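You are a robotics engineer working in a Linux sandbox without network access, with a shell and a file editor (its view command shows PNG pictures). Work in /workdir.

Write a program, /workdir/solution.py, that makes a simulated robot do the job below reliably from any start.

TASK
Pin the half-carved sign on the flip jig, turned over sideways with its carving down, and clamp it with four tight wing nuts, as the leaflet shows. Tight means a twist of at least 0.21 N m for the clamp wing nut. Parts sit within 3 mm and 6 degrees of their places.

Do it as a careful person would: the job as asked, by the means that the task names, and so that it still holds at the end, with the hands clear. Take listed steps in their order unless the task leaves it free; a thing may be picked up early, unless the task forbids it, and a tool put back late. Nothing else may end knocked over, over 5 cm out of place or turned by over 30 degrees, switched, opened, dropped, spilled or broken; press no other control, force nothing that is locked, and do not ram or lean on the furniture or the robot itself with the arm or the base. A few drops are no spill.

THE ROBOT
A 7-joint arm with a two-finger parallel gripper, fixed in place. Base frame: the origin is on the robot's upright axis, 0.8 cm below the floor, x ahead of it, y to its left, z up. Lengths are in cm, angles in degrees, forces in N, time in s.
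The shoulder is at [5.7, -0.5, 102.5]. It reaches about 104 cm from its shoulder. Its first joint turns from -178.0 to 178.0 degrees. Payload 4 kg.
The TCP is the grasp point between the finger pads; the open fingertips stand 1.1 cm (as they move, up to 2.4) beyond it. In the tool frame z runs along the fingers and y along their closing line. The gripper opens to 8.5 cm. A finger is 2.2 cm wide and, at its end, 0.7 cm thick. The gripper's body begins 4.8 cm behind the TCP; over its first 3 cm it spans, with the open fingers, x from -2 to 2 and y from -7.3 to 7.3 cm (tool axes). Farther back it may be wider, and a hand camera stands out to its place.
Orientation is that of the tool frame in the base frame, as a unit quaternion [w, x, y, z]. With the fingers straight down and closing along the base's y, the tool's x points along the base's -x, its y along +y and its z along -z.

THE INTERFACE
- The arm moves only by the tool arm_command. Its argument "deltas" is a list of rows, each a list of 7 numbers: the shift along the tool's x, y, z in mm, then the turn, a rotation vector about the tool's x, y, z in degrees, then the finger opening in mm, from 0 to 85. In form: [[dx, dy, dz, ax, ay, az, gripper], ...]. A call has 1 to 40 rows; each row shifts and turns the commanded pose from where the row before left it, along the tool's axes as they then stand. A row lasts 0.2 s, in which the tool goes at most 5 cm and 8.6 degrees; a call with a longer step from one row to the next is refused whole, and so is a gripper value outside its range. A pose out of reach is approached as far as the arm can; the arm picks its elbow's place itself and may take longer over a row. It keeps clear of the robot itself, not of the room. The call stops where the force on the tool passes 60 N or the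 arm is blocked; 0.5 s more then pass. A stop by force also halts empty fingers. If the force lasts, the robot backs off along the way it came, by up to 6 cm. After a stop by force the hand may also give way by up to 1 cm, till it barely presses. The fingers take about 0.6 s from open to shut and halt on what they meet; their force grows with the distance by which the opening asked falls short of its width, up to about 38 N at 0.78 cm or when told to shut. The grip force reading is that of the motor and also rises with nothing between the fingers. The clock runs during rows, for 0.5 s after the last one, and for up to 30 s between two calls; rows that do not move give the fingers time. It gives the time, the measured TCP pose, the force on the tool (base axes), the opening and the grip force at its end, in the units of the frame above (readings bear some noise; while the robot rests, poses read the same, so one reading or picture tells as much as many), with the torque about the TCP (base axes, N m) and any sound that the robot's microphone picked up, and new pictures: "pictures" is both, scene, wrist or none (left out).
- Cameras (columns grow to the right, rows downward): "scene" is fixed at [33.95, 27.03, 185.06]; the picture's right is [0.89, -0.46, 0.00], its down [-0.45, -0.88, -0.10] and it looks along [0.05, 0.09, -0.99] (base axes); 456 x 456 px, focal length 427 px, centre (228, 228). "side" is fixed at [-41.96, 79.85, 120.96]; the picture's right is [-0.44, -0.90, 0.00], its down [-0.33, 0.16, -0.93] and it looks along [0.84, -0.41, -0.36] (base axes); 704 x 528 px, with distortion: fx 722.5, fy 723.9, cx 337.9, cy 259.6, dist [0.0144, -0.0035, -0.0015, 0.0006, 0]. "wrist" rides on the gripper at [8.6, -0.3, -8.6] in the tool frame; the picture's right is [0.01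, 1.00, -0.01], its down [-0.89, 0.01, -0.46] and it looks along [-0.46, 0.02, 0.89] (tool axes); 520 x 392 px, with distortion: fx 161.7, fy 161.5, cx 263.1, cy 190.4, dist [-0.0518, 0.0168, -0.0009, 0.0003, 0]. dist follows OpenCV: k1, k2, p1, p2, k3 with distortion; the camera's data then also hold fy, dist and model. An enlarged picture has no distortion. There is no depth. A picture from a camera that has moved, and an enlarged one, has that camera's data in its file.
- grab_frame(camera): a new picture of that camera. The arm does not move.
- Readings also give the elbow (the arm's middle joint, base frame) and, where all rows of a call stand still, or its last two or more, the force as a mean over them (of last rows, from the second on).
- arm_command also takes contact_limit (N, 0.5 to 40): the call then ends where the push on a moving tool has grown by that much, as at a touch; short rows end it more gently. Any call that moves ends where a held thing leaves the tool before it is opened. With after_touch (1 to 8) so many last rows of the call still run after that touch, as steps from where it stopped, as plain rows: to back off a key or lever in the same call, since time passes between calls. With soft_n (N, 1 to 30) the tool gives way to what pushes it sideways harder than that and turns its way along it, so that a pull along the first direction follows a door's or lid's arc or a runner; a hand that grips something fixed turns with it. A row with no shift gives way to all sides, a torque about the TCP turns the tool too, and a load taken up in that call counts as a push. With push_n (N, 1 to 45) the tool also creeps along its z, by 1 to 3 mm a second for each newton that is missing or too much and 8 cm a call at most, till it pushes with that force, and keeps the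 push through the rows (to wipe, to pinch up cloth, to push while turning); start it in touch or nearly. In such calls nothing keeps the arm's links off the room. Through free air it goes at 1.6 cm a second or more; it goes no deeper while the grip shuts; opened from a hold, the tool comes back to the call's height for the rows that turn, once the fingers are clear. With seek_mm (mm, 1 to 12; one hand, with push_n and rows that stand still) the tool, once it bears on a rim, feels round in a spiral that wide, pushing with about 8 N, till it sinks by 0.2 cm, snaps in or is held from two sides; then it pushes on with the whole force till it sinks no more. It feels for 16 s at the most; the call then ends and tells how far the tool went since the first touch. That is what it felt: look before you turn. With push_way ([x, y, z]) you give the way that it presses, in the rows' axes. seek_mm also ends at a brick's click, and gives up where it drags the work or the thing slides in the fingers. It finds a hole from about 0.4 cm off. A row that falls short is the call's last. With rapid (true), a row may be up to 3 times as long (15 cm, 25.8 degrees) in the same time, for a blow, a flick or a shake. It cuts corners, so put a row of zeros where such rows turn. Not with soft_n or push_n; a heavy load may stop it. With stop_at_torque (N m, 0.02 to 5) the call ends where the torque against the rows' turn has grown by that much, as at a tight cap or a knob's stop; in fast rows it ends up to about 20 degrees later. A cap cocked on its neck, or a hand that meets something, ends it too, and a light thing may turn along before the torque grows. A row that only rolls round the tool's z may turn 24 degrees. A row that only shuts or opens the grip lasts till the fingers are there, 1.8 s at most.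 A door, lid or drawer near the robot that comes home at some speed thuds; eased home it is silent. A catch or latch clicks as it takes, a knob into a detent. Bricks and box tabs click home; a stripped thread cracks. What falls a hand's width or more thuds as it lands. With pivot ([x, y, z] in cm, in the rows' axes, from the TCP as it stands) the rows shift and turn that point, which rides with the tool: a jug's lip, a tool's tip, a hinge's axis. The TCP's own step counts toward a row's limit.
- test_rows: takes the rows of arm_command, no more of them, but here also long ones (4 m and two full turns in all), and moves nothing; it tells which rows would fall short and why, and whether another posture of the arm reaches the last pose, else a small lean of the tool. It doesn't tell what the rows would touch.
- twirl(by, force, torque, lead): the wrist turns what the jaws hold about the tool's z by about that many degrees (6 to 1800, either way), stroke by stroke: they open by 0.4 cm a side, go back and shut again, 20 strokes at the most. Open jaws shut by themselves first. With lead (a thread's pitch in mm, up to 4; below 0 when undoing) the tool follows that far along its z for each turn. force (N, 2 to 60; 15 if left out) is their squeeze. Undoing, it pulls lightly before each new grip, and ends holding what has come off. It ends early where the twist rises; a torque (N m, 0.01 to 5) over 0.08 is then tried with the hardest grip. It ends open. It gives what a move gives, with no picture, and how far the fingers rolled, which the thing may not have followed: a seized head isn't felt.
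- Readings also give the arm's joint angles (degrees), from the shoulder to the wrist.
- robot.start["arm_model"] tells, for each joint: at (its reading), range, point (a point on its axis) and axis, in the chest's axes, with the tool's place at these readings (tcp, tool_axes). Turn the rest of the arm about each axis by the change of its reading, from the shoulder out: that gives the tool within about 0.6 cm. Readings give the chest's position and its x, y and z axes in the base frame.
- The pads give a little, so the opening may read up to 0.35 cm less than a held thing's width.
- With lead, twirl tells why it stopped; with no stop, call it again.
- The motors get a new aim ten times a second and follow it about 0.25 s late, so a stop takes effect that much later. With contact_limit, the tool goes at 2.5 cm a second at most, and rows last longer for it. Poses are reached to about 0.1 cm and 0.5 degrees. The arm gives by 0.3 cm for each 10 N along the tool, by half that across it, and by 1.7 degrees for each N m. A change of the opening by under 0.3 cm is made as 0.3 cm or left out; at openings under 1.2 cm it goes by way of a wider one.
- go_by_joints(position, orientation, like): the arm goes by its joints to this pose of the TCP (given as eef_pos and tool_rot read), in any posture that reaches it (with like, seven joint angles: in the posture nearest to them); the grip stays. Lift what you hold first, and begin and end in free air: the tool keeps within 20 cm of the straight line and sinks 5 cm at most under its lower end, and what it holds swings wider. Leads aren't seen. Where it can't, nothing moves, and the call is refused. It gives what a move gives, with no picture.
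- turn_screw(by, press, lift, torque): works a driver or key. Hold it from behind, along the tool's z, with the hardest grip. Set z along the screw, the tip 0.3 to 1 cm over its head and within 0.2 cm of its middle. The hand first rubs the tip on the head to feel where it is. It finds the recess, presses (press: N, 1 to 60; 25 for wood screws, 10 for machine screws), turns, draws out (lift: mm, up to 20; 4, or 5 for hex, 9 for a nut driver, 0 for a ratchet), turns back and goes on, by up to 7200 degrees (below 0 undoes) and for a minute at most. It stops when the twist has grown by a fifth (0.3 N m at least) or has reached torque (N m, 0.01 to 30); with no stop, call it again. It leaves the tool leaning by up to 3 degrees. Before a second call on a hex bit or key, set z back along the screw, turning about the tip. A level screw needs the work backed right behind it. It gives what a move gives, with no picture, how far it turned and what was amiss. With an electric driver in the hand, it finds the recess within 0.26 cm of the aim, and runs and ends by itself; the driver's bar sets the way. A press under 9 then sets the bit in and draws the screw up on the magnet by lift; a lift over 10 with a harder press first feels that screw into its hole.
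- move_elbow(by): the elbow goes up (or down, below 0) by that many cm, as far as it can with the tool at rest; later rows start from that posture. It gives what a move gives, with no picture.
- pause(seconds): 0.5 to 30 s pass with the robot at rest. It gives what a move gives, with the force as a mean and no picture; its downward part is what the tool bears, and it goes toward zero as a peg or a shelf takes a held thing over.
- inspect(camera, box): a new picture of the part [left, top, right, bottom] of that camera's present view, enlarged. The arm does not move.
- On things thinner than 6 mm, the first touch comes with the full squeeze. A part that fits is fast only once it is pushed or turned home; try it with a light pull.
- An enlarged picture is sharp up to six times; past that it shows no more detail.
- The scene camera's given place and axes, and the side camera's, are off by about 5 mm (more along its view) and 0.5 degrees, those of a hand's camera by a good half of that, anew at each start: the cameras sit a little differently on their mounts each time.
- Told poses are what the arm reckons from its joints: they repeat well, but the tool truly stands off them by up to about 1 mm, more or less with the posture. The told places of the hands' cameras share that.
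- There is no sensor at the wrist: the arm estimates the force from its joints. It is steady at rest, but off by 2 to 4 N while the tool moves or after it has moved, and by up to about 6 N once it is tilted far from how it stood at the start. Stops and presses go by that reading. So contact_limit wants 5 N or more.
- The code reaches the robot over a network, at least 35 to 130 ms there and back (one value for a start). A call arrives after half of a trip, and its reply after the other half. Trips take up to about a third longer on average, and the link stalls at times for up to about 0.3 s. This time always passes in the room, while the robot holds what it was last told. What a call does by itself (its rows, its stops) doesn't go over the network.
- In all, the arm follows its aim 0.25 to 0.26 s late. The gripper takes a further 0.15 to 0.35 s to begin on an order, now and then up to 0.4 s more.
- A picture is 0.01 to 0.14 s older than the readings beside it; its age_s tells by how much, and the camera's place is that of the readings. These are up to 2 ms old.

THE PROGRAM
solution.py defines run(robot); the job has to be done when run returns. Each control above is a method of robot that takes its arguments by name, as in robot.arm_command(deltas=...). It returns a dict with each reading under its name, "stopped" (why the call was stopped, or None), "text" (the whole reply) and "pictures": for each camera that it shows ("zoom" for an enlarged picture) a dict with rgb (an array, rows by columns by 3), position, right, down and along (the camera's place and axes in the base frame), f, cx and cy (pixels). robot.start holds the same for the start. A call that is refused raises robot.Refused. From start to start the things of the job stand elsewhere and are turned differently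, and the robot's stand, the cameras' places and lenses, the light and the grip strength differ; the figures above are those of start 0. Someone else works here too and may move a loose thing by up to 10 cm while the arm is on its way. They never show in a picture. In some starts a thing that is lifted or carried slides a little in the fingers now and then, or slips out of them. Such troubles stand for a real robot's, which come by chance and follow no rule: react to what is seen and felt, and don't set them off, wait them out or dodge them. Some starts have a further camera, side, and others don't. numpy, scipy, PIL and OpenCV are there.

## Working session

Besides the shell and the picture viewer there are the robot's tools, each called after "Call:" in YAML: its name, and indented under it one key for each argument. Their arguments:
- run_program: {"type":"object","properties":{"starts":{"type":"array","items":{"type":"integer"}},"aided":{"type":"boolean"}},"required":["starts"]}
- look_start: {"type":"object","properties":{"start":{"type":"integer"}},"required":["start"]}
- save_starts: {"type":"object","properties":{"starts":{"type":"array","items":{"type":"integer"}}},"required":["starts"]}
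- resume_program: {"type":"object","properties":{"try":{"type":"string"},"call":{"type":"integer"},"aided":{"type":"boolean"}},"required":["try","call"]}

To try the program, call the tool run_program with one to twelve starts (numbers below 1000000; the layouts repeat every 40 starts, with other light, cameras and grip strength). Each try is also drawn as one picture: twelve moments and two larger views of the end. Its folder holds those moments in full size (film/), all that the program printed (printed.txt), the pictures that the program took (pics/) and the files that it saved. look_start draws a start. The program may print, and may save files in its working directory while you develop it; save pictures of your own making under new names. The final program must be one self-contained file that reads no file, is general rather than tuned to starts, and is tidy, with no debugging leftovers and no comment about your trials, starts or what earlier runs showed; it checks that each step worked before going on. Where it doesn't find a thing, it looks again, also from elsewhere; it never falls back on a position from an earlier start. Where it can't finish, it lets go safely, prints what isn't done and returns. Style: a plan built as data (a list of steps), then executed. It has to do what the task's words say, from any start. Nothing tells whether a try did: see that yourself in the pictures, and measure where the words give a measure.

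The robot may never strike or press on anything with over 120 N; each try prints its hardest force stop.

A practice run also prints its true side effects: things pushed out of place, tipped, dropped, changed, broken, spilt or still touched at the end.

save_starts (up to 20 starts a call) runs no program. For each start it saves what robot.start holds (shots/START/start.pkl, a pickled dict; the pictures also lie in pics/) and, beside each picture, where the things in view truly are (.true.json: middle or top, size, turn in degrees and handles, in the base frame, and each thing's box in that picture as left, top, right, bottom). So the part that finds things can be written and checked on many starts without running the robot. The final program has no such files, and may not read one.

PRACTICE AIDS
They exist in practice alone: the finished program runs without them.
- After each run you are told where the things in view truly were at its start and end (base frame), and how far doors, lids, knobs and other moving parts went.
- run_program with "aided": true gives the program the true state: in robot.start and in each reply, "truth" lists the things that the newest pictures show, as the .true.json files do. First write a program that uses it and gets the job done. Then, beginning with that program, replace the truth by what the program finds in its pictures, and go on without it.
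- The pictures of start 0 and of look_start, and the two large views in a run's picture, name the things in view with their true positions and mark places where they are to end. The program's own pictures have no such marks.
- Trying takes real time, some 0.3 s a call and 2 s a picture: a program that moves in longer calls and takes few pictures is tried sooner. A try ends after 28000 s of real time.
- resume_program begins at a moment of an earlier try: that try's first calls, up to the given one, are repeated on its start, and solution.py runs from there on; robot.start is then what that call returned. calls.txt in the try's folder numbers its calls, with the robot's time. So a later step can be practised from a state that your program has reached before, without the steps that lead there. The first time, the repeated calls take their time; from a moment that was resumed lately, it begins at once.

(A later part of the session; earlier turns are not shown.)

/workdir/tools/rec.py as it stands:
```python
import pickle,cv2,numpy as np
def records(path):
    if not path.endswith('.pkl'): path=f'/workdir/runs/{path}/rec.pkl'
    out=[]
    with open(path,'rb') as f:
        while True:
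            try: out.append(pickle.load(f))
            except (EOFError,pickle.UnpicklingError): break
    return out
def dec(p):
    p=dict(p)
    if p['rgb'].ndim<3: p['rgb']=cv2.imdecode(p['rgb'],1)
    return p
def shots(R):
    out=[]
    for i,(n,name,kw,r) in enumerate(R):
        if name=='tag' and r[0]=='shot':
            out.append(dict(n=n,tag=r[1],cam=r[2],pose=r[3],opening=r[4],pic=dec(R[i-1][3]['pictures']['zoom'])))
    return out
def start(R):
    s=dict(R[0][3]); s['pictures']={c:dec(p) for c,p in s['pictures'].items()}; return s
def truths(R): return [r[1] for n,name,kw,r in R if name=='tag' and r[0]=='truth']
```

```bash
cd /workdir && cat src/40_arm.py src/65_pins.py src/90_plan.py
```

```text
# ---------------------------------------------------------------- the arm

class Arm:
    """Moves the tool and takes pictures.

    Pose, joints and opening are the latest readings; aim is where the motors are taken to pull the tool.
    """

    MAST = np.array([-5.5, 17.0])  # the pole on the robot's own stand
    MAST_ANGLE = 112  # beyond this angle of its first joint the upper arm would meet that pole
    YIELD = 0.02  # cm by which the tool yields away from the robot for each N that it pushes down

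    def __init__(self, robot):
        self.robot = robot
        self.read(robot.start)
        self.aim, self.asked_opening = self.pose, min(self.opening, 8.5)
        model = robot.start["arm_model"]
        points, axes = np.array([*model["point"], model["tcp"]]), np.array(model["axis"])
        self.shoulder = robot.start["chest position"] + np.array([*points[0, :2], points[1, 2]])
        self.foot = self.shoulder[2] - 28.5
        self.upper, self.fore, self.hand = (abs((points[k + 1] - points[k - 1]) @ axes[k]) for k in (2, 4, 6))
        self.limits = np.array(model["range"])
        self.limits[0, 1] = self.MAST_ANGLE
        self.stretch, self.out_of_reach = self.upper + self.fore - 0.6, []
        pictures = robot.start["pictures"]
        self.scene = Camera("scene", pictures["scene"], slack(0.6, 1.2, 0.6, 0.6))
        self.wrist = Camera("wrist", pictures["wrist"], slack(0.4, 0.6, 0.4, 0.4))
        self.mount = inv(self.pose) @ told_pose(pictures["wrist"])

    def read(self, reply):
        w, x, y, z = reply["tool_rot"]
        self.pose = frame(Rotation.from_quat([x, y, z, w]).as_matrix(), reply["eef_pos"])
        self.joints, self.opening = np.array(reply["joint angles"]), reply["width"]
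        self.force, self.torque = np.array(reply.get("mean force", reply["ft_force"])), np.array(reply["ft_torque"])
        return reply["stopped"]

    def look(self, camera, points, margin=0.0, screens=()):
        """An enlarged picture of the space round these points."""
        on_hand = camera is self.wrist
        pose = self.pose @ self.mount if on_hand else told_pose(camera.lens)
        points = np.reshape(points, (-1, 1, 3)) + box(both(margin), both(margin), [0]) @ pose[:3, :3].T
        reply = self.robot.inspect(camera=camera.name, box=camera.window(pose, points.reshape(-1, 3)))
        hand = Thing((fingers_shape if on_hand else hand_shape)(round(self.opening, 1)), self.pose)
        return View(camera, reply["pictures"]["zoom"], [hand, *screens])

    def to_wrist(self, pose):
        """The line from the shoulder to the wrist with the tool at this pose."""
        return pose[:3, 3] - self.hand * pose[:3, 2] - self.shoulder

    def posture(self, pose):
        """Joint angles that reach the pose with the elbow high, and how awkward they are; or None."""
        line = self.to_wrist(pose)
        length = norm(line)
        if length > self.stretch + 0.01 or norm(line[:2]) < 20:
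            return None
        if any(norm((pose - bad)[:3, 3]) < 6 and norm(turn_vector(pose, bad)) < 12 for bad in self.out_of_reach):
            return None
        side = unit(np.cross(Z, line))
        along = (self.upper ** 2 - self.fore ** 2 + length ** 2) / (2 * length)
        out = np.sqrt(self.upper ** 2 - along ** 2) * np.cross(unit(line), side)
        for swivel in (0, 15, -15, 30, -30, 45, -45, 60, -60):
            elbow = along * unit(line) + apply(turn(line, swivel), out)
            upper, fore = unit(elbow), unit(line - elbow)
            hinge = unit(np.cross(upper, fore))
            first = min(self.ball_angles(np.column_stack([np.cross(hinge, upper), hinge, upper])),
                        key=lambda q: abs(q[2]))
            forearm = np.column_stack([np.cross(hinge, fore), hinge, fore])
            last = self.ball_angles(forearm.T @ pose[:3, :3] * (-1, -1, 1))[0]
            joints = np.array([*first, angle_between(upper, fore), *last]) * (1, 1, -1, 1, -1, 1, -1)
            room = np.minimum(joints - self.limits[:, 0], self.limits[:, 1] - joints).min()
            links = self.shoulder + np.vstack([spaced(elbow, line, 3), spaced(line, line + 20 * pose[:3, 2], 3)])
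            to_mast = norm(links[:, :2] - self.MAST, axis=1).min()
            if room > 3 and joints[5] > 12 and elbow[2] > -8 and to_mast > 9.5:
                cramped = max(0, 20 - room) + max(0, 25 - joints[5]) + 5 * max(0, 13 - to_mast)
                return joints, abs(swivel) / 20 + cramped / 10 + (joints[6] / 130) ** 2
        return None

    @staticmethod
    def ball_angles(r):
        """Both sets of turns about z, y and z that make up a rotation."""
        a, b, c = heading(r[:2, 2]), angle_between(r[:, 2], Z), heading((-r[2, 0], r[2, 1]))
        return [(a, b, c), (wrap(a + 180), -b, wrap(c + 180))]

    def leaned(self, pose, about, spare=0.0):
        """The pose, leaned about a point as little as brings it within reach."""
        axis = np.cross(about - self.shoulder, Z)
        for angle in np.arange(0, 60, 0.5):
            leaned = turn(axis, angle, about) @ pose
            if norm(self.to_wrist(leaned)) <= self.stretch - spare:
                break
        return leaned

    def drawn_in(self, pose, spare=0.0):
        """The pose, shifted level toward the robot if it is out of reach."""
        line = self.to_wrist(pose)
        excess = norm(line[:2]) - np.sqrt((self.stretch - spare) ** 2 - line[2] ** 2)
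        return shift(-max(excess, 0) * unit(line * (1, 1, 0))) @ pose

    def raised(self, pose, height):
        return self.drawn_in(shift(Z * max(0, height - pose[2, 3])) @ pose)

    def command(self, rows, **options):
        """Run rows of six numbers, or of seven with the opening in cm; tell why they stopped."""
        for first in range(0, len(rows), 40):
            deltas = []
            for row in rows[first:first + 40]:
                self.asked_opening = row[6] if len(row) > 6 else self.asked_opening
                self.aim = self.aim @ shift(row[:3]) @ turn(row[3:6], norm(row[3:6]))
                deltas.append((np.array([*row[:6], self.asked_opening]) * (10, 10, 10, 1, 1, 1, 10)).tolist())
            stopped = self.read(self.robot.arm_command(deltas=deltas, **options))
            self.aim = between(self.aim, self.pose, 0.35 if self.is_at(self.aim) and not stopped else 1)
            if stopped:
                return stopped
        return None

    def step(self, goal, stride=3.0, turning=7.0, via=(), **options):
        """Go straight toward a pose, by at most stride cm and turning degrees a row."""
        rows = []
        for start, end in zip([self.aim, *via], [*via, goal]):
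            way, spin = end[:3, 3] - start[:3, 3], turn_vector(start, end)
            count = int(max(norm(way) / stride, norm(spin) / turning)) + 1
            rows += [[*(way @ (start @ turn(spin, norm(spin) * k / count))[:3, :3] / count), *(spin / count)]
                     for k in range(count)]
        return self.command(rows, **options)

    def miss(self, goal):
        return norm(goal[:3, 3] - self.pose[:3, 3])

    def is_at(self, goal):
        return self.miss(goal) < 0.25 and norm(turn_vector(self.pose, goal)) < 1.2

    def try_move(self, goal, stride, turning, via):
        """Go straight toward a pose through free air; tell whether the tool got there."""
        for path in (via, (), ()):
            stopped = self.step(goal, stride, turning, path)
            if stopped:
                raise Trouble(f"the arm was stopped ({stopped})")
            if self.is_at(goal):
                return True
        return False

    def move(self, goal, stride=3.0, turning=7.0, via=()):
        if not self.try_move(goal, stride, turning, via):
            self.out_of_reach.append(goal)
            raise Trouble("the arm fell short of a pose")

    def settle(self, goal, marks):
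        """Creep to a pose until these points of the tool frame are closely in place, or something is in the way."""
        free = self.force
        for tolerance in np.linspace(0.05, 0.1, 10):
            self.step(goal, 0.5, 3.0)
            off = norm((apply(goal, marks) - apply(self.pose, marks)) * (1, 1, 0.5), axis=1).max()
            if off < tolerance or norm(self.force - free) > 8:
                return

    def feel(self, goal, limit=7, stride=0.4):
        """Go straight to a pose, but stop at a touch; tell whether there was one."""
        return bool(self.step(goal, stride, 2.0, contact_limit=limit))

    def reach(self, goal, stride=0.4):
        """Feel the way to a pose; tell whether the tool got there."""
        return any(not self.feel(goal, limit, stride) or self.miss(goal) < 0.25 for limit in (7, 5))

    @property
    def outward(self):
        return unit((self.pose[:3, 3] - self.shoulder) * (1, 1, 0))

    def steering(self, over, force):
        """Rows that keep the fingertips over their place in a pose while the push changes to a force."""
        tips, aside = fingertip(0) * Z, self.force * (1, 1, 0)
        way = apply(over, tips) - apply(self.pose, tips) + 0.015 * max(0, norm(aside) - 4) * unit(aside)
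        way -= self.YIELD * (force - self.force[2]) * self.outward
        return [[*(way * (0.5, 0.5, 0)) @ self.pose[:3, :3], 0, 0, 0]] * 2

    def press(self, force, over=None, seek=0):
        """Push down, keeping over a pose if one is given; on a rim, feel round for the hole within seek mm.
        Beyond the 45 N that can be asked, the push is slanted so that 45 N are its share along the slant."""
        share = min(1.0, 45 / force)
        way = -share * Z - np.sqrt(1 - share ** 2) * self.outward
        rows = [[0] * 6] * 3 if over is None else self.steering(over, force)
        self.command(rows + [[0] * 6] * 4, push_n=min(force, 45), push_way=(way @ self.pose[:3, :3]).tolist(),
                     **({"seek_mm": seek} if seek else {}))

    def press_down_to(self, goal, most=52):
        """Push ever harder until the tool has sunk to a pose, then ease off; tell how far it falls short."""
        for force in (10, 15, 21, 27, 33, 39, 45, 45, 48, 52, 52):
            there = self.pose[2, 3] < goal[2, 3] + 0.12
            self.press(force, goal)
            if there or force >= most:
                break
        for force in np.linspace(force, 3, int(force / 10) + 2)[1:]:
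            self.press(float(force), goal)
        return self.pose[2, 3] - goal[2, 3]

    def grip(self, opening, rows=1):
        """Bring the fingers to an opening, over so many rows."""
        openings = np.linspace(self.opening, opening, rows + 1)[1:].clip(0, 8.5)
        self.command([[0] * 6 + [width] for width in openings] + [[0] * 6])

    def rise(self, height):
        if self.pose[2, 3] < height - 0.5:
            self.step(self.raised(self.aim, height))

    def can_slide_to(self, goal, most_roll=120):
        """Whether a straight move gets to a pose in its good posture."""
        found = self.posture(goal)
        if found is None:
            return False
        change = np.abs(found[0] - self.joints)
        sweep = abs(wrap(heading(self.to_wrist(goal)) - heading(self.to_wrist(self.pose))))
        return self.joints[5] > 10 and sweep < 60 and change[2] < 55 and change[4] < 80 and change[6] < most_roll

    def slide_to(self, goal, joints):
        """Try a straight move to a pose with about these joint angles; tell whether the tool got there."""
        roll = self.joints[6] - joints[6]
        via = [self.aim @ turn(Z, share * (roll - 60 * np.sign(roll))) for share in (0.5, 1) if abs(roll) > 90]
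        return self.try_move(goal, 3.0, 8.0, via)

    def swing_to(self, goal, splits=2):
        """Go to a pose in free air, in a good posture."""
        found = self.posture(goal)
        if found is None:
            return self.move(goal)
        if self.can_slide_to(goal, 360) and self.slide_to(goal, found[0]):
            return None
        x, y, z, w = map(float, Rotation.from_matrix(goal[:3, :3]).as_quat())
        self.rise(goal[2, 3] + 5)
        try:
            self.read(self.robot.go_by_joints(position=self.raised(goal, goal[2, 3] + 5)[:3, 3].tolist(),
                                              orientation=[w, x, y, z], like=found[0].tolist()))
            self.aim = self.pose
        except self.robot.Refused:
            if splits:
                sweep = wrap(heading(self.to_wrist(goal)) - heading(self.to_wrist(self.pose)))
                halfway = turn(Z, sweep / 2, self.shoulder) @ between(self.pose, turn(Z, -sweep, self.shoulder) @ goal, 0.5)
                self.swing_to(self.drawn_in(halfway, 4), splits - 1)
                self.swing_to(goal, splits - 1)
        return self.move(goal)

    def travel(self, goal, height):
        """Go to a pose by way of a safe height."""
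        self.rise(height)
        self.swing_to(self.raised(goal, height))
        if not self.is_at(goal):
            self.move(goal)


def hand_down(origin, camera_side):
    """The tool pose with the fingers straight down and the hand camera toward this heading."""
    return standing(origin, camera_side) @ turn(X, 180)


# ---------------------------------------------------------------- the jig and its pins

def make_room(bench):
    """Slide the jig a little by its nearest stud, if another is out of reach or the sign can't be brought to it."""
    arm, jig = bench.arm, bench.jig
    near, *_, far = sorted(jig.to_base([(*stud, STUD_HEIGHT) for stud in STUDS]), key=lambda top: norm(top - arm.shoulder))
    bench.search("a clamp", bench.find_loose, CLAMP)

    def price(way):
        trial, over_stud = copy(bench), hand_down(far + way + 3 * Z, 0)
        trial.jig = jig.at(shift(way) @ jig.pose)
        if way.any() and bench.clearance(jig.at(shift(way + Z) @ jig.pose), jig) < 0.5:
            return None
        cramped = all(stance_at_jig(trial, sign_seat(trial.jig) @ grasp)[1] is None for _, grasp in sign_grasps(bench.scale))
        return 10 * norm(arm.drawn_in(over_stud) - over_stud) + 100 * cramped, way

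    _, way = cheapest([(0, 0 * Z)] + [(5 + length, length * toward(angle))
                                      for length in (1.4, 2.1, 2.8, 3.5) for angle in range(0, 360, 20)], price)
    if not way.any():
        return
    DEBUG('slide jig', way)
    pose = min((hand_down(near + 0.8 * Z, heading(way) + side) for side in (90, -90)),
               key=lambda pose: effort(bench, pose, 2.4, 0.2, 1) or np.inf)
    arm.grip(2.4)
    go(bench, shift(2.5 * Z) @ pose)
    if not arm.reach(pose):
        raise Trouble("the fingers met something on their way to a stud")
    arm.grip(0)
    arm.step(shift(way) @ pose, stride=0.3)
    let_go(bench)
    survey_again(bench)
    bench.first_view = None


def press_home(bench, top, most):
    """Press with the shut fingertips on what stands up to most cm over a point.
    Tell how far it still stands over that point."""
    arm = bench.arm
    arm.grip(0)

    def price(side):
        pose = arm.leaned(hand_down(top + fingertip(0) * Z, side), top, 0.5)
        cost = effort(bench, shift(0.5 * Z) @ pose, 0, 0.2, 0.3)
        return cost is not None and (cost + norm(turn_vector(arm.pose, pose)) / 90, pose)

    _, pose = cheapest([(0, side) for side in range(0, 360, 15)], price)
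    if pose is None:
        raise Trouble("there is no room to press a part home")
    go(bench, shift((most + 0.4) * Z) @ pose)
    arm.feel(shift(-0.8 * Z) @ pose, stride=0.25)
    proud = arm.press_down_to(pose)
    arm.step(arm.raised(arm.aim, arm.aim[2, 3] + 3))
    return proud


def gauge_pin(bench, pose):
    """Touch the jig with the held pin beside its hole, to learn how far the pin has slid in the fingers."""
    arm = bench.arm
    beside = shift(unit(bench.jig.origin - apply(pose, bench.held.origin))) @ pose
    arm.move(shift(2 * Z) @ beside, via=[shift(2 * Z) @ pose])
    arm.feel(shift(-0.5 * Z) @ beside, stride=0.2)
    arm.press(4)
    slid = arm.pose[2, 3] - pose[2, 3]
    DEBUG('slid', slid)
    bench.held.pose = inv(arm.pose) @ shift(-slid * Z) @ arm.pose @ bench.held.pose
    arm.move(shift((slid + 2) * Z) @ pose, via=[shift(2 * Z) @ arm.aim])


def insert_pin(bench, hole):
    arm, mouth = bench.arm, (*hole, 0)
    seats = [bench.jig.place(mouth) @ turn(Z, yaw) for yaw in range(0, 360, 15)]
    go(bench, shift(2 * Z) @ fetch(bench, PIN, seats))
    for seek in (0, 2, 3):
        pose = line_up(bench, mouth)
        arm.press(8 if seek else 4, seek=seek)
        goal = frame(pose[:3, :3], [*(arm.pose if seek else pose)[:2, 3], pose[2, 3] - PIN_DEPTH])
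        if arm.press_down_to(goal, most=15) < PIN_DEPTH - 0.25:
            break
        gauge_pin(bench, pose)
    else:
        raise Trouble("a pin doesn't find its hole")
    let_go(bench)
    arm.rise(pose[2, 3] + 3.5)
    bench.fitted[PIN, hole] = Thing(PIN, bench.jig.place((*hole, -PIN_DEPTH)), bench.scale)


def fit_pin(bench, hole):
    """Put a pin into a hole of the jig and press it home."""
    if (PIN, hole) not in bench.fitted:
        insert_pin(bench, hole)
    proud = press_home(bench, bench.fitted[PIN, hole].to_base(PIN_LENGTH * Z), PIN_DEPTH)
    DEBUG('proud', proud)
    if proud < -0.4:
        del bench.fitted[PIN, hole]
        raise Trouble("there is no pin in the hole")
    if proud > 0.2:
        raise Trouble("a pin isn't home in its hole")


# ---------------------------------------------------------------- the plan

Step = namedtuple("Step", "name action arguments")

PLAN = ([Step("find the things", survey, ()), Step("make room to work", make_room, ())]
        + [Step(f"put in pin {k}", fit_pin, (hole,)) for k, hole in enumerate(HOLES, 1)]
        + [Step("turn the sign over onto the pins", fit_sign, ())]
        + [Step(f"put on clamp {k}", fit_clamp, (stud,)) for k, stud in enumerate(STUDS, 1)]
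        + [Step(f"screw down nut {k}", fit_nut, (stud,)) for k, stud in enumerate(STUDS, 1)])

ATTEMPTS = 7


def free_hand(bench):
    """Lift the hand clear of the work and put down what it holds."""
    arm = bench.arm
    if bench.held and arm.opening < 0.25:
        bench.held = None
    if not bench.held:
        arm.grip(min(arm.opening + 1, 8.5))
    arm.step(arm.raised(arm.pose, arm.pose[2, 3] + 3), 0.5)
    if bench.held and bench.held.shape is SIGN:
        rest_sign(bench, shift((bench.stand.corners[:, 2].max() - bench.level + SIGN_HALF[2] * bench.scale) * Z)
                  @ bench.stand.pose)
    elif bench.held:
        lay_down(bench)
    straighten_up(bench)
    arm.rise(bench.safe_height + 4)


def carry_out(bench, step):
    """Try a step; after trouble, free the hand, look over the bench and try again. Tell whether it was done."""
    for attempt in range(ATTEMPTS):
        try:
            if attempt:
                free_hand(bench)
            if attempt and step.action is not survey:
                survey_again(bench)
            step.action(bench, *step.arguments)
            checkpoint(bench, step.name)
            return True
        except Exception as trouble:
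            print(f"{step.name}: {trouble}")
            DEBUG('TROUBLE', str(trouble) if isinstance(trouble, Trouble) else 'CRASH ' + __import__('traceback').format_exc()); checkpoint(bench, 'trouble')
    return False


def run(robot):
    robot = Spy(robot)
    bench = Bench(Arm(robot))
    left = list(PLAN)
    RESUME(bench, left)
    while left and carry_out(bench, left[0]):
        del left[0]
    try:
        free_hand(bench)
    except Exception as trouble:
        print(f"clearing the hand: {trouble}")
    report(bench, PIN, SIGN, CLAMP, NUT, camera='wrist')
    print("Not done: " + ", ".join(step.name for step in left) if left else "The sign is pinned and clamped.")
```

```bash
cd /workdir && cat src/60_parts.py
```

```text
# ---------------------------------------------------------------- handling small parts

Hold = namedtuple("Hold", "closing point depth spare width penalty")
Hold.__doc__ = """A way to hold a part: the closing line, the point between the pads, how far the fingertips
pass that point, how much of that depth can be spared, the width, and how much worse than the best it is."""

GRIP_WIDTHS = {PIN: (0.3, 4.2), CLAMP: (1.6, 7.0), NUT: (0.8, 3.2), SIGN: (0.6, 1.5)}


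def cheapest(options, price):
    """The best of the options, which are (known cost, item) pairs, as such a pair.
    price(item) gives an item's further cost and its final form, or None if it won't do."""
    best = np.inf, None
    for cost, item in sorted(options, key=lambda option: option[0]):
        if cost >= best[0]:
            break
        priced = price(item)
        if priced and cost + priced[0] < best[0]:
            best = cost + priced[0], priced[1]
    return best


def hand_at(pose, opening):
    return Thing(hand_shape(round(opening, 1)), pose)


def effort(bench, pose, opening, need, wish, but=None):
    """How awkward and cramped a pose is for the arm; None if it has less clearance than it needs."""
    posture = bench.arm.posture(pose)
    if posture is None:
        return None
    room = bench.clearance(hand_at(pose, opening), but, wish)
    return posture[1] + 3 * (wish - room) / wish if room >= need else None


def go(bench, goal):
    """Go to a pose over the things on the bench, and round the leaflet."""
    arm, height = bench.arm, bench.safe_height

    def free(a, b):
        steps = int(max(norm(b[:3, 3] - a[:3, 3]) / 2, norm(turn_vector(a, b)) / 15)) + 2
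        return all(bench.clearance(hand_at(between(a, b, k / steps), arm.opening)) > 1 for k in range(1, steps))

    if not bench.held and arm.miss(goal) < 12 and arm.can_slide_to(goal) and free(arm.pose, goal):
        return arm.move(goal)
    arm.rise(height)
    above = arm.raised(goal, height)
    if not free(arm.pose, above):
        for pose in (arm.pose, above):
            line = (pose[:3, 3] - arm.shoulder) * (1, 1, 0)
            arm.swing_to(shift(-max(norm(line) - 55, 0) * unit(line) + 3 * Z) @ pose)
    arm.travel(goal, height)


def view_from(bench, point, sides, margin, out=0.0, but=None):
    """A close picture of a point by the hand camera, from about one of these sides."""
    arm = bench.arm

    def price(option):
        side, up = option
        pose = arm.leaned(hand_down(point + up * Z + out * toward(side), side), point, 0.5)
        cost = effort(bench, pose, arm.asked_opening, 1.0, 1.5)
        return cost is not None and (cost + norm(turn_vector(arm.pose, pose)) / 180, pose)

    _, pose = cheapest([(abs(off) / 15 + up / 4, (side + off, up))
                        for side, off, up in product(sides, (0, 25, -25, 50, -50, 90, -90), (7.5, 11, 15))], price)
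    if pose is None:
        raise Trouble("there is no room for a close look")
    go(bench, pose)
    return arm.look(arm.wrist, point, margin, bench.things(but))


def toe_known(clamp, views):
    """The clamp with its long toe where the views show it; None if they don't tell."""
    points, tangents = CLAMP.points, CLAMP.tangents
    steps = (points[:, 2] < CLAMP_STEP - 0.02) & (np.abs(tangents[:, 1]) < 0.5)
    ways = [fit(clamp.at(clamp.pose @ turn(Z, yaw)), views, slack(0.1, 0.1, 1, 1), 0.08) for yaw in (0, 180)]
    first, second = (rate(way, views, steps) for way in ways)
    return ways[int(second > first)] if abs(first - second) > 0.1 else None


def examine(bench, part):
    """Measure a loose part in close pictures from two sides."""
    bench.arm.grip(max(bench.arm.asked_opening, 7.0 if part.shape is CLAMP else 4.0))
    lengthwise = heading(part.pose[:3, 1])
    views = [view_from(bench, part.middle, (side, side + 180), part.radius + 1, out, part)
             for side, out in ((lengthwise + 90, 4), (lengthwise, 0))]
    room = slack(0.5, 0.5, 4, 6)

    def shows(found):
        return found.score > SURE[part.shape] and min(rate(found, [view]) for view in views) > SURE[part.shape] - 0.12

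    found = fit_around(part, views, room, 0.6)
    if not (shows(found) if part.shape is PIN else plain(found)):
        others = [bench.recognise(order, part.middle, [part.shape], 2) for order in (views, views[::-1])]
        found = best_of([found] + [fit_around(other, views, room, 0.6) for other in others if other])
    DEBUG('examined', [rate(found, [view]) for view in views]); CHECK(found); checkpoint(bench, 'examined')
    if not (shows(found) and has_ends(found, views)):
        bench.empty_spots.append(part.middle)
        raise Trouble("a part is not where it was seen")
    if part.shape is PIN and found.tilt > 45:
        found = min((found, found.at(found.pose @ turn(X, 180, PIN.middle * found.scale))),
                    key=lambda pin: plan_grasp(bench, pin)[0])
    if part.shape is CLAMP:
        found = toe_known(found, views) or toe_known(found, [
            view_from(bench, found.middle, [heading(found.middle - views[0].eye)], part.radius, 6, part), *views])
        if not found:
            raise Trouble("the pictures don't show which toe of a clamp is the long one")
    bench.loose[bench.loose.index(part)] = found
    return found


def holds(part):
    """The ways in which a loose part can be held."""
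    x, y, z = part.pose[:3, :3].T
    size, hinge = part.scale, unit(np.cross(z, Z))
    level_lines = [toward(angle) for angle in range(0, 180, 15)]
    if part.shape is PIN and part.tilt < 30:
        return [Hold(line, part.to_base(2.9 * Z), 1.15 * size, 0.8, 0.6 * size, 0) for line in level_lines]
    if part.shape is PIN:
        return [Hold(hinge, part.to_base(2.6 * Z), 0.3, 1.0, 0.6 * size, 0),
                Hold(z, part.middle, 0.3, 0.3, PIN_LENGTH * size, 10)]
    if part.shape is CLAMP:
        return [Hold(x, part.to_base(1.2 * Z), 0.85, 0.8, 2 * CLAMP_HALF_WIDTH * size, 0),
                Hold(y, part.to_base(1.6 * Z), 1.0, 0.8, 2 * CLAMP_HALF_LENGTH * size, 4),
                Hold(z, part.to_base(1.0 * Z), 0.8, 1.0, CLAMP_HEIGHT * size, 8)]
    if part.tilt < 12:
        return [Hold(x, part.to_base(0.95 * Z), 0.7, 0.3, 2 * NUT_WING * size, 0)] + [
            Hold(line, part.to_base(0.95 * Z), 0.45, 0.2, (1.3 + 1.6 * abs(line @ x)) * size, 12 + 4 * abs(line @ x))
            for line in (y, *level_lines) if abs(line @ x) < 0.9]
    return [Hold(line, part.to_base(0.45 * Z), 0.8, 0.7, 2 * NUT_WING * size, 12 * abs(line @ z))
            for line in (hinge, *level_lines)]


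def plan_grasp(bench, part):
    """The cost of the best grasp of a loose part, and its tool pose and opening."""
    def pose_for(hold, side, lean):
        across = side * hold.closing
        along = apply(turn(across, lean), unit(across * across[2] - Z))
        return frame(np.column_stack([np.cross(across, along), across, along]),
                     hold.point + (hold.depth - fingertip(hold.width)) * along)

    def price(option):
        hold, pose, gap = option
        opening = min(hold.width + gap, 8.5)
        if bench.arm.posture(pose) is None:
            return None
        lift = 0.0
        while lift <= hold.spare:
            lifted = shift(lift * Z) @ pose
            room = min(bench.clearance(hand_at(lifted, width), part, 0.3) for width in (hold.width, opening))
            if room > 0.12:
                cost = effort(bench, lifted, opening, 0.12, 0.3, part)
                free = all(bench.clearance(hand_at(lifted @ shift(-back * Z), opening), part) > 0.1 for back in (0.7, 1.5, 3))
                return cost is not None and free and (cost + lift / hold.spare, (lifted, opening))
            lift += max(0.17 - room, 0.08)
        return None

    options = []
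    asides = 0, *both({PIN: 0.9, CLAMP: 1.2, NUT: 0.7}[part.shape])
    for hold, side, lean in product(holds(part), (1, -1), range(-60, 61, 5)):
        if abs(hold.closing[2]) < 0.75:
            pose = pose_for(hold, side, lean)
            askew = angle_between(pose[:3, 2], -part.pose[:3, 2])
            options += [(hold.penalty + askew / 10 + min(askew, 5) / 3 + 1.3 - gap + 4 * abs(aside),
                         (hold, pose @ shift(aside * X), gap)) for gap, aside in product((1.3, 0.7), asides)]
    return cheapest(options, price)


def check_grip(bench, shape):
    least, most = GRIP_WIDTHS[shape]
    if not least < bench.arm.opening / bench.scale < most:
        bench.held = None
        raise Trouble("the hand doesn't hold the part")


def grasp(bench, part):
    """Close the fingers on a loose part."""
    arm = bench.arm
    _, plan = plan_grasp(bench, part)
    if plan is None:
        raise Trouble("there is no room to grasp a part")
    pose, opening = plan
    arm.grip(opening)
    go(bench, pose @ shift(-3.5 * Z))
    if rate(fit(part, [view := arm.look(arm.wrist, part.corners, 0.5, bench.things(part))], slack(0.1, 0.05), 0.15),
            [view]) < 0.3:
        raise Trouble("a part is no longer where it was measured")
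    for back in (0.8, 0):
        if arm.feel(pose @ shift(-back * Z)) and arm.miss(pose) > 0.3:
            raise Trouble("the fingers met something on their way to a part")
    if part.shape is PIN and part.tilt > 45:
        arm.press(5)
    arm.grip(0)
    if arm.opening < 0.2:
        bench.empty_spots.append(part.middle)
    check_grip(bench, part.shape)
    held = part.at(inv(arm.pose) @ part.pose)
    bench.held = held.at(shift(-held.middle[1] * Y) @ held.pose)
    bench.loose.remove(part)


def pick(bench, part):
    arm = bench.arm
    part = examine(bench, part)
    grasp(bench, part)
    arm.step(arm.raised(arm.pose, arm.pose[2, 3] + 2.5), stride=0.6)
    check_grip(bench, part.shape)


def lay_down(bench):
    """Set the held part down on a free place of the clamp board."""
    arm, held, board = bench.arm, bench.held, bench.board
    others = [part.middle for part in bench.loose] + [bench.jig.origin]
    options = []
    for x, y in product(range(-6, 7, 3), range(-9, 10, 3)):
        spot = board.to_base((x, y, 0))
        cost = (max(0, 8 - min(norm(spot - other) for other in others)) + max(0, norm(spot - arm.shoulder) - 70)
                + max(abs(x), abs(y) - 3) / 4 + sum(max(0, 5 - norm(spot - used)) for used in bench.used_spots[-3:]))
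        options.append((cost, spot))
    spots = sorted(options, key=lambda option: option[0])[:8]

    def price(option):
        spot, attitude = option
        part = held.at(attitude @ held.pose)
        pose = shift([*(spot - part.middle)[:2], spot[2] - part.corners[:, 2].min()]) @ attitude
        drop = max(0, spot[2] + 0.1 - hand_at(pose, arm.opening).corners[:, 2].min())
        pose = shift(drop * Z) @ pose
        cost = effort(bench, shift(0.4 * Z) @ pose, arm.opening + 1.2, 0.4, 0.5) if drop < 0.6 else None
        if cost is None or bench.clearance(held.at(shift(0.8 * Z) @ pose @ held.pose)) < 0.7:
            return None
        return cost + 3 * drop, pose

    def unhandy(attitude):
        """A pin is best left level and across the arm, any other part upright."""
        part, outward = held.at(attitude @ held.pose), toward(heading(board.origin - arm.shoulder))
        lie = abs(part.tilt - 90) / 5 + 3 * abs(part.pose[:3, 2] @ outward) if held.shape is PIN else part.tilt / 5
        return lie + angle_between(attitude[:3, 2], -Z) / 30

    attitudes = [hand_down(np.zeros(3), side) @ turn(Y, lean) for side, lean in product(range(0, 360, 20), range(-65, 66, 5))]
    _, pose = cheapest([(cost + unhandy(attitude), (spot, attitude))
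                        for (cost, spot), attitude in product(spots, attitudes)], price)
    if pose is None:
        raise Trouble("there is no room to lay a part down")
    go(bench, shift(2 * Z) @ pose)
    check_grip(bench, held.shape)
    arm.feel(shift(-0.05 * Z) @ pose, stride=0.25)
    bench.loose.append(held.at(arm.pose @ held.pose))
    bench.used_spots.append(bench.loose[-1].middle)
    let_go(bench)


def let_go(bench, gap=1.2):
    arm = bench.arm
    arm.grip(arm.opening + gap)
    bench.held = None
    arm.step(arm.drawn_in(arm.pose @ shift(-3.5 * Z)), stride=1.0)


def is_held_well(held):
    """Whether a part is held from above: a clamp by its long sides, a nut by the tips of its wings."""
    return (180 - held.tilt < {PIN: 60, CLAMP: 30, NUT: 3.5}[held.shape]
            and (held.shape is PIN or abs(held.pose[1, 0]) > 0.98))


def fetch(bench, shape, seats, wound=0):
    """Take up a part so that it can be brought to one of these poses, regrasping it if need be.
    Give the tool pose that brings it there, with the arm's last joint wound to about this angle."""
    arm = bench.arm

    def price(seat):
        pose = seat @ inv(bench.held.pose)
        leaned = arm.leaned(pose, seat[:3, 3])
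        lean = angle_between(pose[:3, 2], leaned[:3, 2])
        cost = effort(bench, leaned, arm.opening + 1.2, 0.1, 0.2) if lean < 6.5 else None
        return cost is not None and (cost + lean + abs(arm.posture(leaned)[0][6] - wound) / 30, leaned)

    for _ in range(5):
        parts = [part for part in bench.loose if part.shape is shape] or bench.search("a part", bench.find_loose, shape)
        costs = [plan_grasp(bench, part)[0] - 20 * (bench.jig.distance(part.middle[None])[0] < 3) for part in parts]
        if min(costs) == np.inf:
            parts = [other for other in bench.loose if any(norm(other.middle - part.middle) < 7 for part in parts)]
            costs = [plan_grasp(bench, part)[0] for part in parts]
        pick(bench, parts[np.argmin(costs)])
        if bench.held.shape is shape and is_held_well(bench.held):
            _, pose = cheapest([(0, seat) for seat in seats], price)
            if pose is not None:
                return pose
        lay_down(bench)
    raise Trouble("a part could not be got into a good grip")


def look_at_held(bench):
    """Measure how the held part lies in the fingers. Of a pin, only its place along the closing line can be told."""
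    arm, held = bench.arm, bench.held
    check_grip(bench, held.shape)
    part = held.at(arm.pose @ held.pose)
    view, room = arm.look(arm.wrist, part.corners, 0.6), slack(0.03, 0.03, 0.5, 1)
    if held.shape is PIN:
        found = fit(part, [view], slack((0.03, 0), 0, (0, 0.5), axes=turn(Z, heading(arm.pose[:3, 1]))), 0.15)
        if not plain(found):
            return
    else:
        found = fit(part, [view], room, 0.15)
        sunk = best_of(fit(part.at(shift(-0.15 * k * Z) @ part.pose), [view], room, 0.15) for k in range(1, 7))
        found = sunk if sunk.score > found.score + 0.08 else found
    if found.score < SURE[held.shape]:
        free = slack((0.4, 0.05), 0.4, (2, 10), 3, axes=arm.pose)
        slid = [arm.pose @ shift((x, 0, z)) @ turn(Y, angle, held.middle) @ held.pose
                for x, z, angle in product((0, -0.4, 0.4), (0, -0.3, 0.4), (0, -15, 15))]
        found = best_of([found] + [fit(held.at(pose), [view], free, 0.25) for pose in slid])
        if found.score < SURE[held.shape] - 0.15:
            raise Trouble("the part doesn't lie in the fingers as it should")
    DEBUG('held', found.score, (found.origin - part.origin) @ arm.pose[:3, :3], found.tilt)
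    bench.held = found.at(inv(arm.pose) @ found.pose)


def look_at_jig(bench, point, doubtful=()):
    """The jig as the hand camera shows it round a point. The doubtful things on it don't serve as marks."""
    arm, room = bench.arm, slack(0.3, 0.06, 0.03, 1)
    held = [bench.held.at(arm.pose @ bench.held.pose)] if bench.held else []
    view = arm.look(arm.wrist, point + 2 * arm.pose[:3, 0], 7, [*bench.loose, *held, *doubtful])
    whole = fit_around(bench.assembly(doubtful), [view], room, 0.6)
    if whole.score < SURE[JIG]:
        turned = [whole.at(turn(Z, angle, point) @ bench.jig.pose) for angle in (0, -7, 7, -14)]
        whole = best_of([whole] + [fit_around(guess, [view], slack(1, 0.06, 0.03, 5), 2.4) for guess in turned])
    if whole.score < SURE[JIG] - 0.15:
        raise Trouble("the jig is not where it was")
    bench.move_jig(whole)
    view.screens += bench.fitted.values()
    jig = fit(bench.jig.at(whole.pose), [view], room / 3, 0.12)
    DEBUG('whole', whole.score, jig.score, jig.to_base(bench.jig.to_own(point)) - point)
    bench.move_jig(jig)
    return jig


def line_up(bench, mouth, yaw=None):
    """Bring the held part by sight to just over a point of the jig. Give the tool pose with the part there."""
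    arm = bench.arm
    look_at_held(bench)
    jig = look_at_jig(bench, bench.jig.to_base(mouth))
    part = arm.pose @ bench.held.pose
    attitude = swing(part[:3, 2], Z) @ part if yaw is None else jig.pose @ turn(Z, yaw)
    pose = arm.leaned(frame(attitude[:3, :3], jig.to_base(mouth)) @ inv(bench.held.pose), jig.to_base(mouth))
    arm.step(shift(0.9 * Z) @ pose, 0.5, 3.0)
    arm.settle(shift(0.25 * Z) @ pose, [bench.held.origin])
    return pose
```

```bash
cd /workdir && cat tools/lab.py exp/devbase.py exp/t_drop.py; cat /tmp/c2.py /tmp/p3.py
```

```text
import sys,os,time; sys.path[:0]=['/workdir','/workdir/tools']
import glob
exec(''.join(open(f).read() for f in sorted(glob.glob('/workdir/src/*.py'))))
from rec import records,dec,shots,start as rstart,truths
from mont import mont
np.set_printoptions(precision=3, suppress=True, linewidth=200)
class Fake:
    def __init__(s,st): s.start=st
    def inspect(s,camera,box): return {'pictures':{'zoom':s.start['pictures'][camera]}}
class Lab:
    def __init__(s,name):
        s.R=records(name); s.S=shots(s.R); s.arm=Arm(Fake(rstart(s.R))); T=truths(s.R); s.T=T[0] if T else None
        for sh in s.S:
            sh['view']=View(getattr(s.arm,sh['cam']),sh['pic'],[Thing((hand_shape if sh['cam']=='scene' else fingers_shape)(round(sh['opening'],1)),sh['pose'])]); sh['view'].rgb=sh['pic']['rgb']
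    def g(s,n): return [t for t in s.T if t['name']==n]
    def views(s,tag,cam=None): return [sh['view'] for sh in s.S if sh['tag']==tag and cam in (None,sh['cam'])]
    @property
    def scale(s): return s.g('flip jig')[0]['size'][1]/28
    def jig(s):
        J=s.g('flip jig')[0]; return Thing(JIG,standing([*J['centre'][:2],J['foot_top_z'][0]+JIG_HEIGHT*s.scale],J['yaw']),s.scale)
def draw(view,things,k=2,col=(0,255,0),crop=None):
    im=cv2.resize(view.rgb[:,:,::-1],None,fx=k,fy=k,interpolation=cv2.INTER_CUBIC)
    for t in things:
        ch=view.visible(t)
        for p in view.project(t.edges(ch)[0]): cv2.circle(im,tuple(np.round(((p+.5)*k-.5)*16).astype(int)),14,col,-1,cv2.LINE_AA,4)
    if crop:
        c=((view.project(things[0].middle)+.5)*k).astype(int); im=cv2.getRectSubPix(im,(crop,crop),tuple(map(float,c)))
    return im
def desc(t): return f"o={t.origin} yaw={heading(t.pose[:3,0]):.1f} tilt={t.tilt:.1f} s={t.scale:.3f} sc={t.score:.2f}"
def fixd(c): return f"{c.fix[:3,3]} {Rotation.from_matrix(c.fix[:3,:3]).as_rotvec(degrees=True)}"
def calib(L):
    j=L.jig(); V=L.views('jigw'); w=L.arm.wrist
    P=L.views('pads')[0]; sh=[s for s in L.S if s['tag']=='pads'][0]; P.screens=[]
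    pads=Thing(pads_shape(6.025),sh['pose']); res=[]
    for a,b in product((-.4,0,.4),repeat=2):
        w.fix=shift((a,b,0)); adjust([(pads,P)],{w:w.doubt},.25); res.append((rate(pads,[P]),w.fix))
    w.fix=max(res,key=lambda r:r[0])[1]
    for k in range(3): adjust([(j,v) for v in V]+[(pads,P)],{j:slack(1,1,0.1,2,.0001),w:w.doubt},.4 if k<2 else .2)
    W=L.views('jig'); js=best_of([fit(j.at(shift((a,b,0))@j.pose),W,slack(1,1,1,2),.6) for a,b in product((-1,0,1),repeat=2)])
    L.arm.scene.fix=inv(W[0].told)@j.pose@inv(js.pose)@W[0].told
    L.J=j; return j
def guess(L,t):
    sh={'toe clamp':CLAMP,'clamp wing nut':NUT,'dowel pin':PIN}[t['name']]
    th=Thing(sh,standing(np.zeros(3),t['yaw']),L.scale); th.pose=shift(t['centre']-th.middle)@th.pose; return th
_d=open('/workdir/exp/devbase.py').read(); exec(_d[_d.index('NAMES='):])
class Replay:
    """moves are replayed in order; inspects take the nearest recorded box before the next move"""
    class Refused(Exception): pass
    def __init__(s,name):
        s.R=[r for r in records(name)]; s.T=(truths(s.R) or [None])[0]; s.R=[r for r in s.R if r[1] not in('tag','grab_frame')]; s.start=rstart(s.R); s.i=1; s.n=0
    def inspect(s,camera,box):
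        j=s.i; c=[]
        while j<len(s.R) and s.R[j][1] in('inspect','test_rows'):
            if s.R[j][2].get('camera')==camera: c.append(s.R[j])
            j+=1
        r=min(c,key=lambda r:np.abs(np.array(r[2]['box'])-box).sum()); s.n=r[0]
        return {'pictures':{'zoom':dec(r[3]['pictures']['zoom'])}}
    def __getattr__(s,name):
        def call(**kw):
            while s.R[s.i][1]!=name: s.i+=1
            r=s.R[s.i]; s.i+=1; s.n=r[0]
            if isinstance(r[3],str): raise s.Refused(r[3])
            return r[3]
        return call
_vi=View.__init__
def _vinit(s,c,p,*a): _vi(s,c,p,*a); s.rgb=p['rgb']
View.__init__=_vinit
def DEBUG(*a): print('#',*a)
def CHECK(*a): pass
def checkpoint(*a): pass
def truebench(st):
    import pickle
    from truth import truth
    T=truth(st); T2=truth(st+40 if st<40 else st-40); g=lambda n:[t for t in T if t['name']==n] or [t for t in T2 if t['name']==n]
    b=Bench(Arm(Fake(pickle.load(open(f'/workdir/shots/{st}/start.pkl','rb')))))
    J=g('flip jig')[0]; s=b.scale=J['size'][1]/28; b.level=J['foot_top_z'][0]
    b.jig=Thing(JIG,standing([*J['centre'][:2],b.level+JIG_HEIGHT*s],J['yaw']),s)
    def mk(sh,t,sc=s,dy=0):
        th=Thing(sh,standing(np.zeros(3),t['yaw']+dy),sc); th.pose=shift(t['centre']-th.middle)@th.pose; return th
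    b.board=mk(BOARD,g('clamp board')[0]) if g('clamp board') else None; b.sign=mk(SIGN,g('half-carved sign')[0])
    b.stand=mk(stand_shape(5.7),g('batten board')[0],1) if g('batten board') else Thing(stand_shape(5.7), standing([*b.sign.origin[:2], b.level], heading(b.sign.origin) - 120))
    if g('leaflet'): b.leaflet=mk(LEAFLET,g('leaflet')[0],1)
    b.loose=[mk(CLAMP,t,s,180) for t in g('toe clamp')]+[mk(NUT,t) for t in g('clamp wing nut')]
    return b
class Run:
    """a recorded run: bench at a checkpoint, views by call number, truths"""
    def __init__(s,name,n=10**6):
        s.R=records(name); s.a=Arm(Fake(rstart(s.R))); s.b=Bench(s.a); s.state(n)
    def state(s,n):
        st=[r[3][1] for r in s.R if r[1]=='tag' and r[3][0]=='state']; ns=[r[0] for r in s.R if r[1]=='tag' and r[3][0]=='state']
        restore(s.b,([x for x,k in zip(st,ns) if k<=n] or st[:1])[-1]); return s.b
    def view(s,n,screens=()):
        s.a.read([r[3] for r in s.R if r[0]<=n and isinstance(r[3],dict) and 'eef_pos' in r[3]][-1])
        r=[r for r in s.R if r[0]==n and r[1]=='inspect'][0]; c=r[2]['camera']
        return View(getattr(s.a,c),dec(r[3]['pictures']['zoom']),[Thing((fingers_shape if c=='wrist' else hand_shape)(round(s.a.opening,1)),s.a.pose),*screens])
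    def true(s,name,n=10**6):
        for r in s.R[::-1]:
            if r[0]<=n and isinstance(r[3],dict):
                c=[t for t in r[3].get('truth') or () if t['name']==name]
                if c: return c
import time, pickle, os, sys
SPY=[]
def DEBUG(*a): SPY[0].note("#",*[np.round(x,2) if isinstance(x,(list,float,np.ndarray)) else x for x in a])
np.set_printoptions(precision=3, suppress=True, linewidth=200)
class Spy:
    def __init__(s,robot):
        SPY.append(s); s.r=robot; s.start=robot.start; s.Refused=robot.Refused; s.n=0; s.t0=time.time(); s.truth=robot.start.get('truth'); s.log=open('log.txt','w'); s.last=robot.start
        s.start=dict(robot.start); s.start['pictures']=dict(s.start.get('pictures',{}))
        for c in ('scene','wrist'):
            if c not in s.start['pictures']: s.start['pictures'][c]=robot.grab_frame(camera=c)['pictures'][c]; s.n+=1
        s.rec=open('rec.pkl','wb'); s.save('start',{},s.start)
    def save(s,name,kw,r):
        if isinstance(r,dict):
            r=dict(r); r['pictures']={c:{**p,'rgb':cv2.imencode('.jpg',p['rgb'],[cv2.IMWRITE_JPEG_QUALITY,97,cv2.IMWRITE_JPEG_SAMPLING_FACTOR,cv2.IMWRITE_JPEG_SAMPLING_FACTOR_444])[1]} for c,p in r.get('pictures',{}).items()}
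        pickle.dump((s.n,name,kw,r),s.rec); s.rec.flush()
    def note(s,*a):
        print(f'[{s.n}]',*a,file=s.log,flush=True)
    def tag(s,*a): s.save('tag',{},a)
    def __getattr__(s,name):
        def call(**kw):
            s.n+=1
            try: r=getattr(s.r,name)(**kw)
            except s.Refused as e:
                s.note('REFUSED',name,e); s.save(name,kw,str(e)); raise
            if r.get('truth'): s.truth=r['truth']
            s.save(name,kw,r)
            if 'eef_pos' in r:
                s.last=r
                o={k:v for k,v in kw.items() if k not in('deltas','position','orientation','like')}
                x={k:v for k,v in r.items() if k not in('text','truth','pictures','chest position','chest axes','elbow','tool_rot','stopped','clock','eef_pos','ft_force','ft_torque','width','finger_force','joint angles','mean force') and not k.startswith(('joints allow','stopped'))}
                s.note('   .',name[:3],len(kw.get('deltas',())),o or '',f"t={r['clock']}/{time.time()-s.t0:.0f}",r['eef_pos'],'F',r['ft_force'],'M',r['ft_torque'],'w',r['width'],'q',[round(q) for q in r['joint angles']],(r['stopped'] or '')[:70],x or '')
            return r
        return call
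    def alltruth(s):
        out=[]
        for c in s.start['pictures']:
            for th in s.grab_frame(camera=c)['truth']:
                if not any(o['name']==th['name'] and o['centre']==th['centre'] for o in out): out.append(th)
        return out
NAMES={JIG:'flip jig',SIGN:'half-carved sign',BOARD:'clamp board',CLAMP:'toe clamp',NUT:'clamp wing nut',PIN:'dowel pin',LEAFLET:'leaflet'}
def versus(t,T):
    c=[x for x in T or () if x['name']==NAMES.get(t.shape,'batten board')]
    s=f"{NAMES.get(t.shape,'?').split()[-1]} sc={t.score:.2f} tilt={t.tilt:.1f}"
    if c:
        x=min(c,key=lambda x:norm(t.middle-x['centre'])); s+=f"/{x['tilt']} ERR {(t.middle-x['centre']).round(2)} {wrap(heading(t.pose[:3,0])-x['yaw']):.0f}"
    else: s+=f" m={t.middle.round(2)} yaw={heading(t.pose[:3,0]):.1f}"
    return s
SHAPES=dict(JIG=JIG,SIGN=SIGN,BOARD=BOARD,CLAMP=CLAMP,NUT=NUT,PIN=PIN,LEAFLET=LEAFLET)
def dump(x):
    if isinstance(x,Shape): return ('S',next((k for k,v in SHAPES.items() if v is x),None) or [s.tolist() for s in x.solids])
    if isinstance(x,Thing): return ('T',dump(x.shape),x.pose.tolist(),float(x.scale),float(x.score))
    if isinstance(x,np.ndarray): return ('A',x.tolist())
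    if isinstance(x,dict): return ('D',[(dump(k),dump(v)) for k,v in x.items()])
    if isinstance(x,(list,tuple,set)): return (type(x).__name__,[dump(v) for v in x])
    return ('V',x.item() if isinstance(x,np.generic) else x)
def load(x):
    k=x[0]
    if k=='S': return SHAPES[x[1]] if isinstance(x[1],str) else Shape(x[1],step=2.0)
    if k=='T': t=Thing(load(x[1]),np.array(x[2]),x[3]); t.score=x[4]; return t
    if k=='A': return np.array(x[1])
    if k=='D': return {load(a):load(b) for a,b in x[1]}
    if k=='V': return x[1]
    return dict(list=list,tuple=tuple,set=set)[k](load(v) for v in x[1])
def checkpoint(b,name=''):
    a=b.arm; SPY[0].tag('state',dump(({k:v for k,v in vars(b).items() if k not in('arm','first_view')},a.scene.fix,a.wrist.fix,a.asked_opening))); SPY[0].note('# STATE',name)
def restore(b,st):
    a=b.arm; d,a.scene.fix,a.wrist.fix,a.asked_opening=load(st); vars(b).update(d)
def CHECK(*things):
    for t in things: SPY[0].note('# CHECK',versus(t,SPY[0].truth))
def report(b,*shapes,camera='scene'):
    r=SPY[0]
    if r.truth is None: return
    T=r.grab_frame(camera=camera)['truth']; J=[t for t in T if t['name']=='flip jig']
    P=inv(standing([*J[0]['centre'][:2],J[0]['foot_top_z'][0]+JIG_HEIGHT*b.scale],heading(b.jig.pose[:3,0]))) if J else inv(b.jig.pose)
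    for t in T:
        p=apply(P,t['centre'])/b.scale
        if t['name'] in [NAMES[s] for s in shapes] and (abs(p[0])<9 and abs(p[1])<14): r.note('# TRUE',t['name'].split()[-1],p.round(2) if t not in J else (t['centre']-b.jig.middle).round(2),round(wrap(t['yaw']-heading(b.jig.pose[:3,0]))),t['tilt'],{k:v for k,v in t.items() if k not in('name','centre','yaw','tilt','size','foot_top_z','box')} or '')
def RESUME(b,left):
    if 'STATE' in globals():
        restore(b,STATE); n=globals().get('SKIP') or 2+len(b.fitted); del left[:n]
    if 'HOOK' in globals(): HOOK(b,left)
_go=go; DROPS={}
def HOOK(b,left):
    global RNG
    RNG=np.random.default_rng(int(b.arm.scene.lens['rgb'].sum()))
    DROPS.update({PIN:RNG.integers(0,2),CLAMP:RNG.integers(0,12),NUT:RNG.integers(0,12)})
def go(b,goal):
    a=b.arm
    if b.held and b.held.shape in DROPS and a.miss(goal)>10:
        DROPS[b.held.shape]-=1
        if DROPS[b.held.shape]==-1:
            u=RNG.uniform(-.4,.8)
            if u<0: a.rise(b.safe_height+u*25)
            else:
                a.rise(b.safe_height); a.step(a.drawn_in(shift((goal-a.pose)[:3,3]*(u,u,0))@a.pose))
            a.grip(min(8.5,a.opening+.5)); a.grip(0); DEBUG('DROP',NAMES[b.held.shape],a.pose[:3,3])
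            raise Trouble('injected drop')
    _go(b,goal)
exec(open('/workdir/tools/lab.py').read())
for d in sorted(glob.glob('runs/029*')+glob.glob('runs/030*'),key=lambda d:int(d.split('start')[1])):
    r=Run(d[5:],1); w=r.a.wrist; was=w.fix
    ns=[x[0] for x in r.R if x[1]=='inspect' and x[2]['camera']=='wrist'][:5]
    v=r.view(ns[4]); v.screens=[]; pads=Thing(pads_shape(5.025),r.a.pose)
    def try_fix(offset):
        w.fix = shift(offset); adjust([(pads, v)], {w: w.doubt}, 0.25); return rate(pads, [v]), w.fix
    t0=time.time()
    res=sorted(map(try_fix,product((-.45,0,.45),(-.45,0,.45),np.arange(-1.8,1.9,.45))),key=lambda r:-r[0])
    ok=[norm((f-res[0][1])[:3,3])<.25 for _,f in res]
    print(d[5:],'%.2f'%res[0][0],res[0][1][:3,3].round(2),was[:3,3].round(2),'hits',sum(ok),'next %.2f'%max(s for (s,_),o in zip(res,ok) if not o),'t%.1f'%(time.time()-t0))
exec(open('/workdir/tools/lab.py').read())
import re
for name in [f'028_start{s}' for s in (1,15,5,8,50,52,4,9,14,19,11,47)]:
    r=Run(name); log=open(f'runs/{name}/log.txt').read()
    n0=int(re.search(r'\[(\d+)\] # (DROP dowel)',log).group(1))
    full=[x[0] for x in r.R if x[1]=='inspect' and x[2]['camera']=='scene' and x[2]['box'][2]-x[2]['box'][0]>400]
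    ref=max(n for n in full if n<n0); now=min(n for n in full if n>n0)
    nf=min(int(n) for n in re.findall(r'\[(\d+)\] # STATE found',log) if int(n)>n0)
    b=r.state(nf); b.first_view=r.view(ref); v=r.view(now); T=r.true('dowel pin',now)
    Z_=[x for x in r.R if x[1]=='inspect' and now<=x[0]<=nf]
    def insp(camera,box):
        x=min(Z_,key=lambda x:np.abs(np.array(x[2]['box'])-box).sum()); return {'pictures':{'zoom':dec(x[3]['pictures']['zoom'])}}
    r.a.robot.inspect=insp
    P=b.find_loose(Chart(v,v.at_height(v.eye+v.pose[:3,2],b.level),80,.4),PIN)
    print(name,[versus(p,T) for p in P])
```

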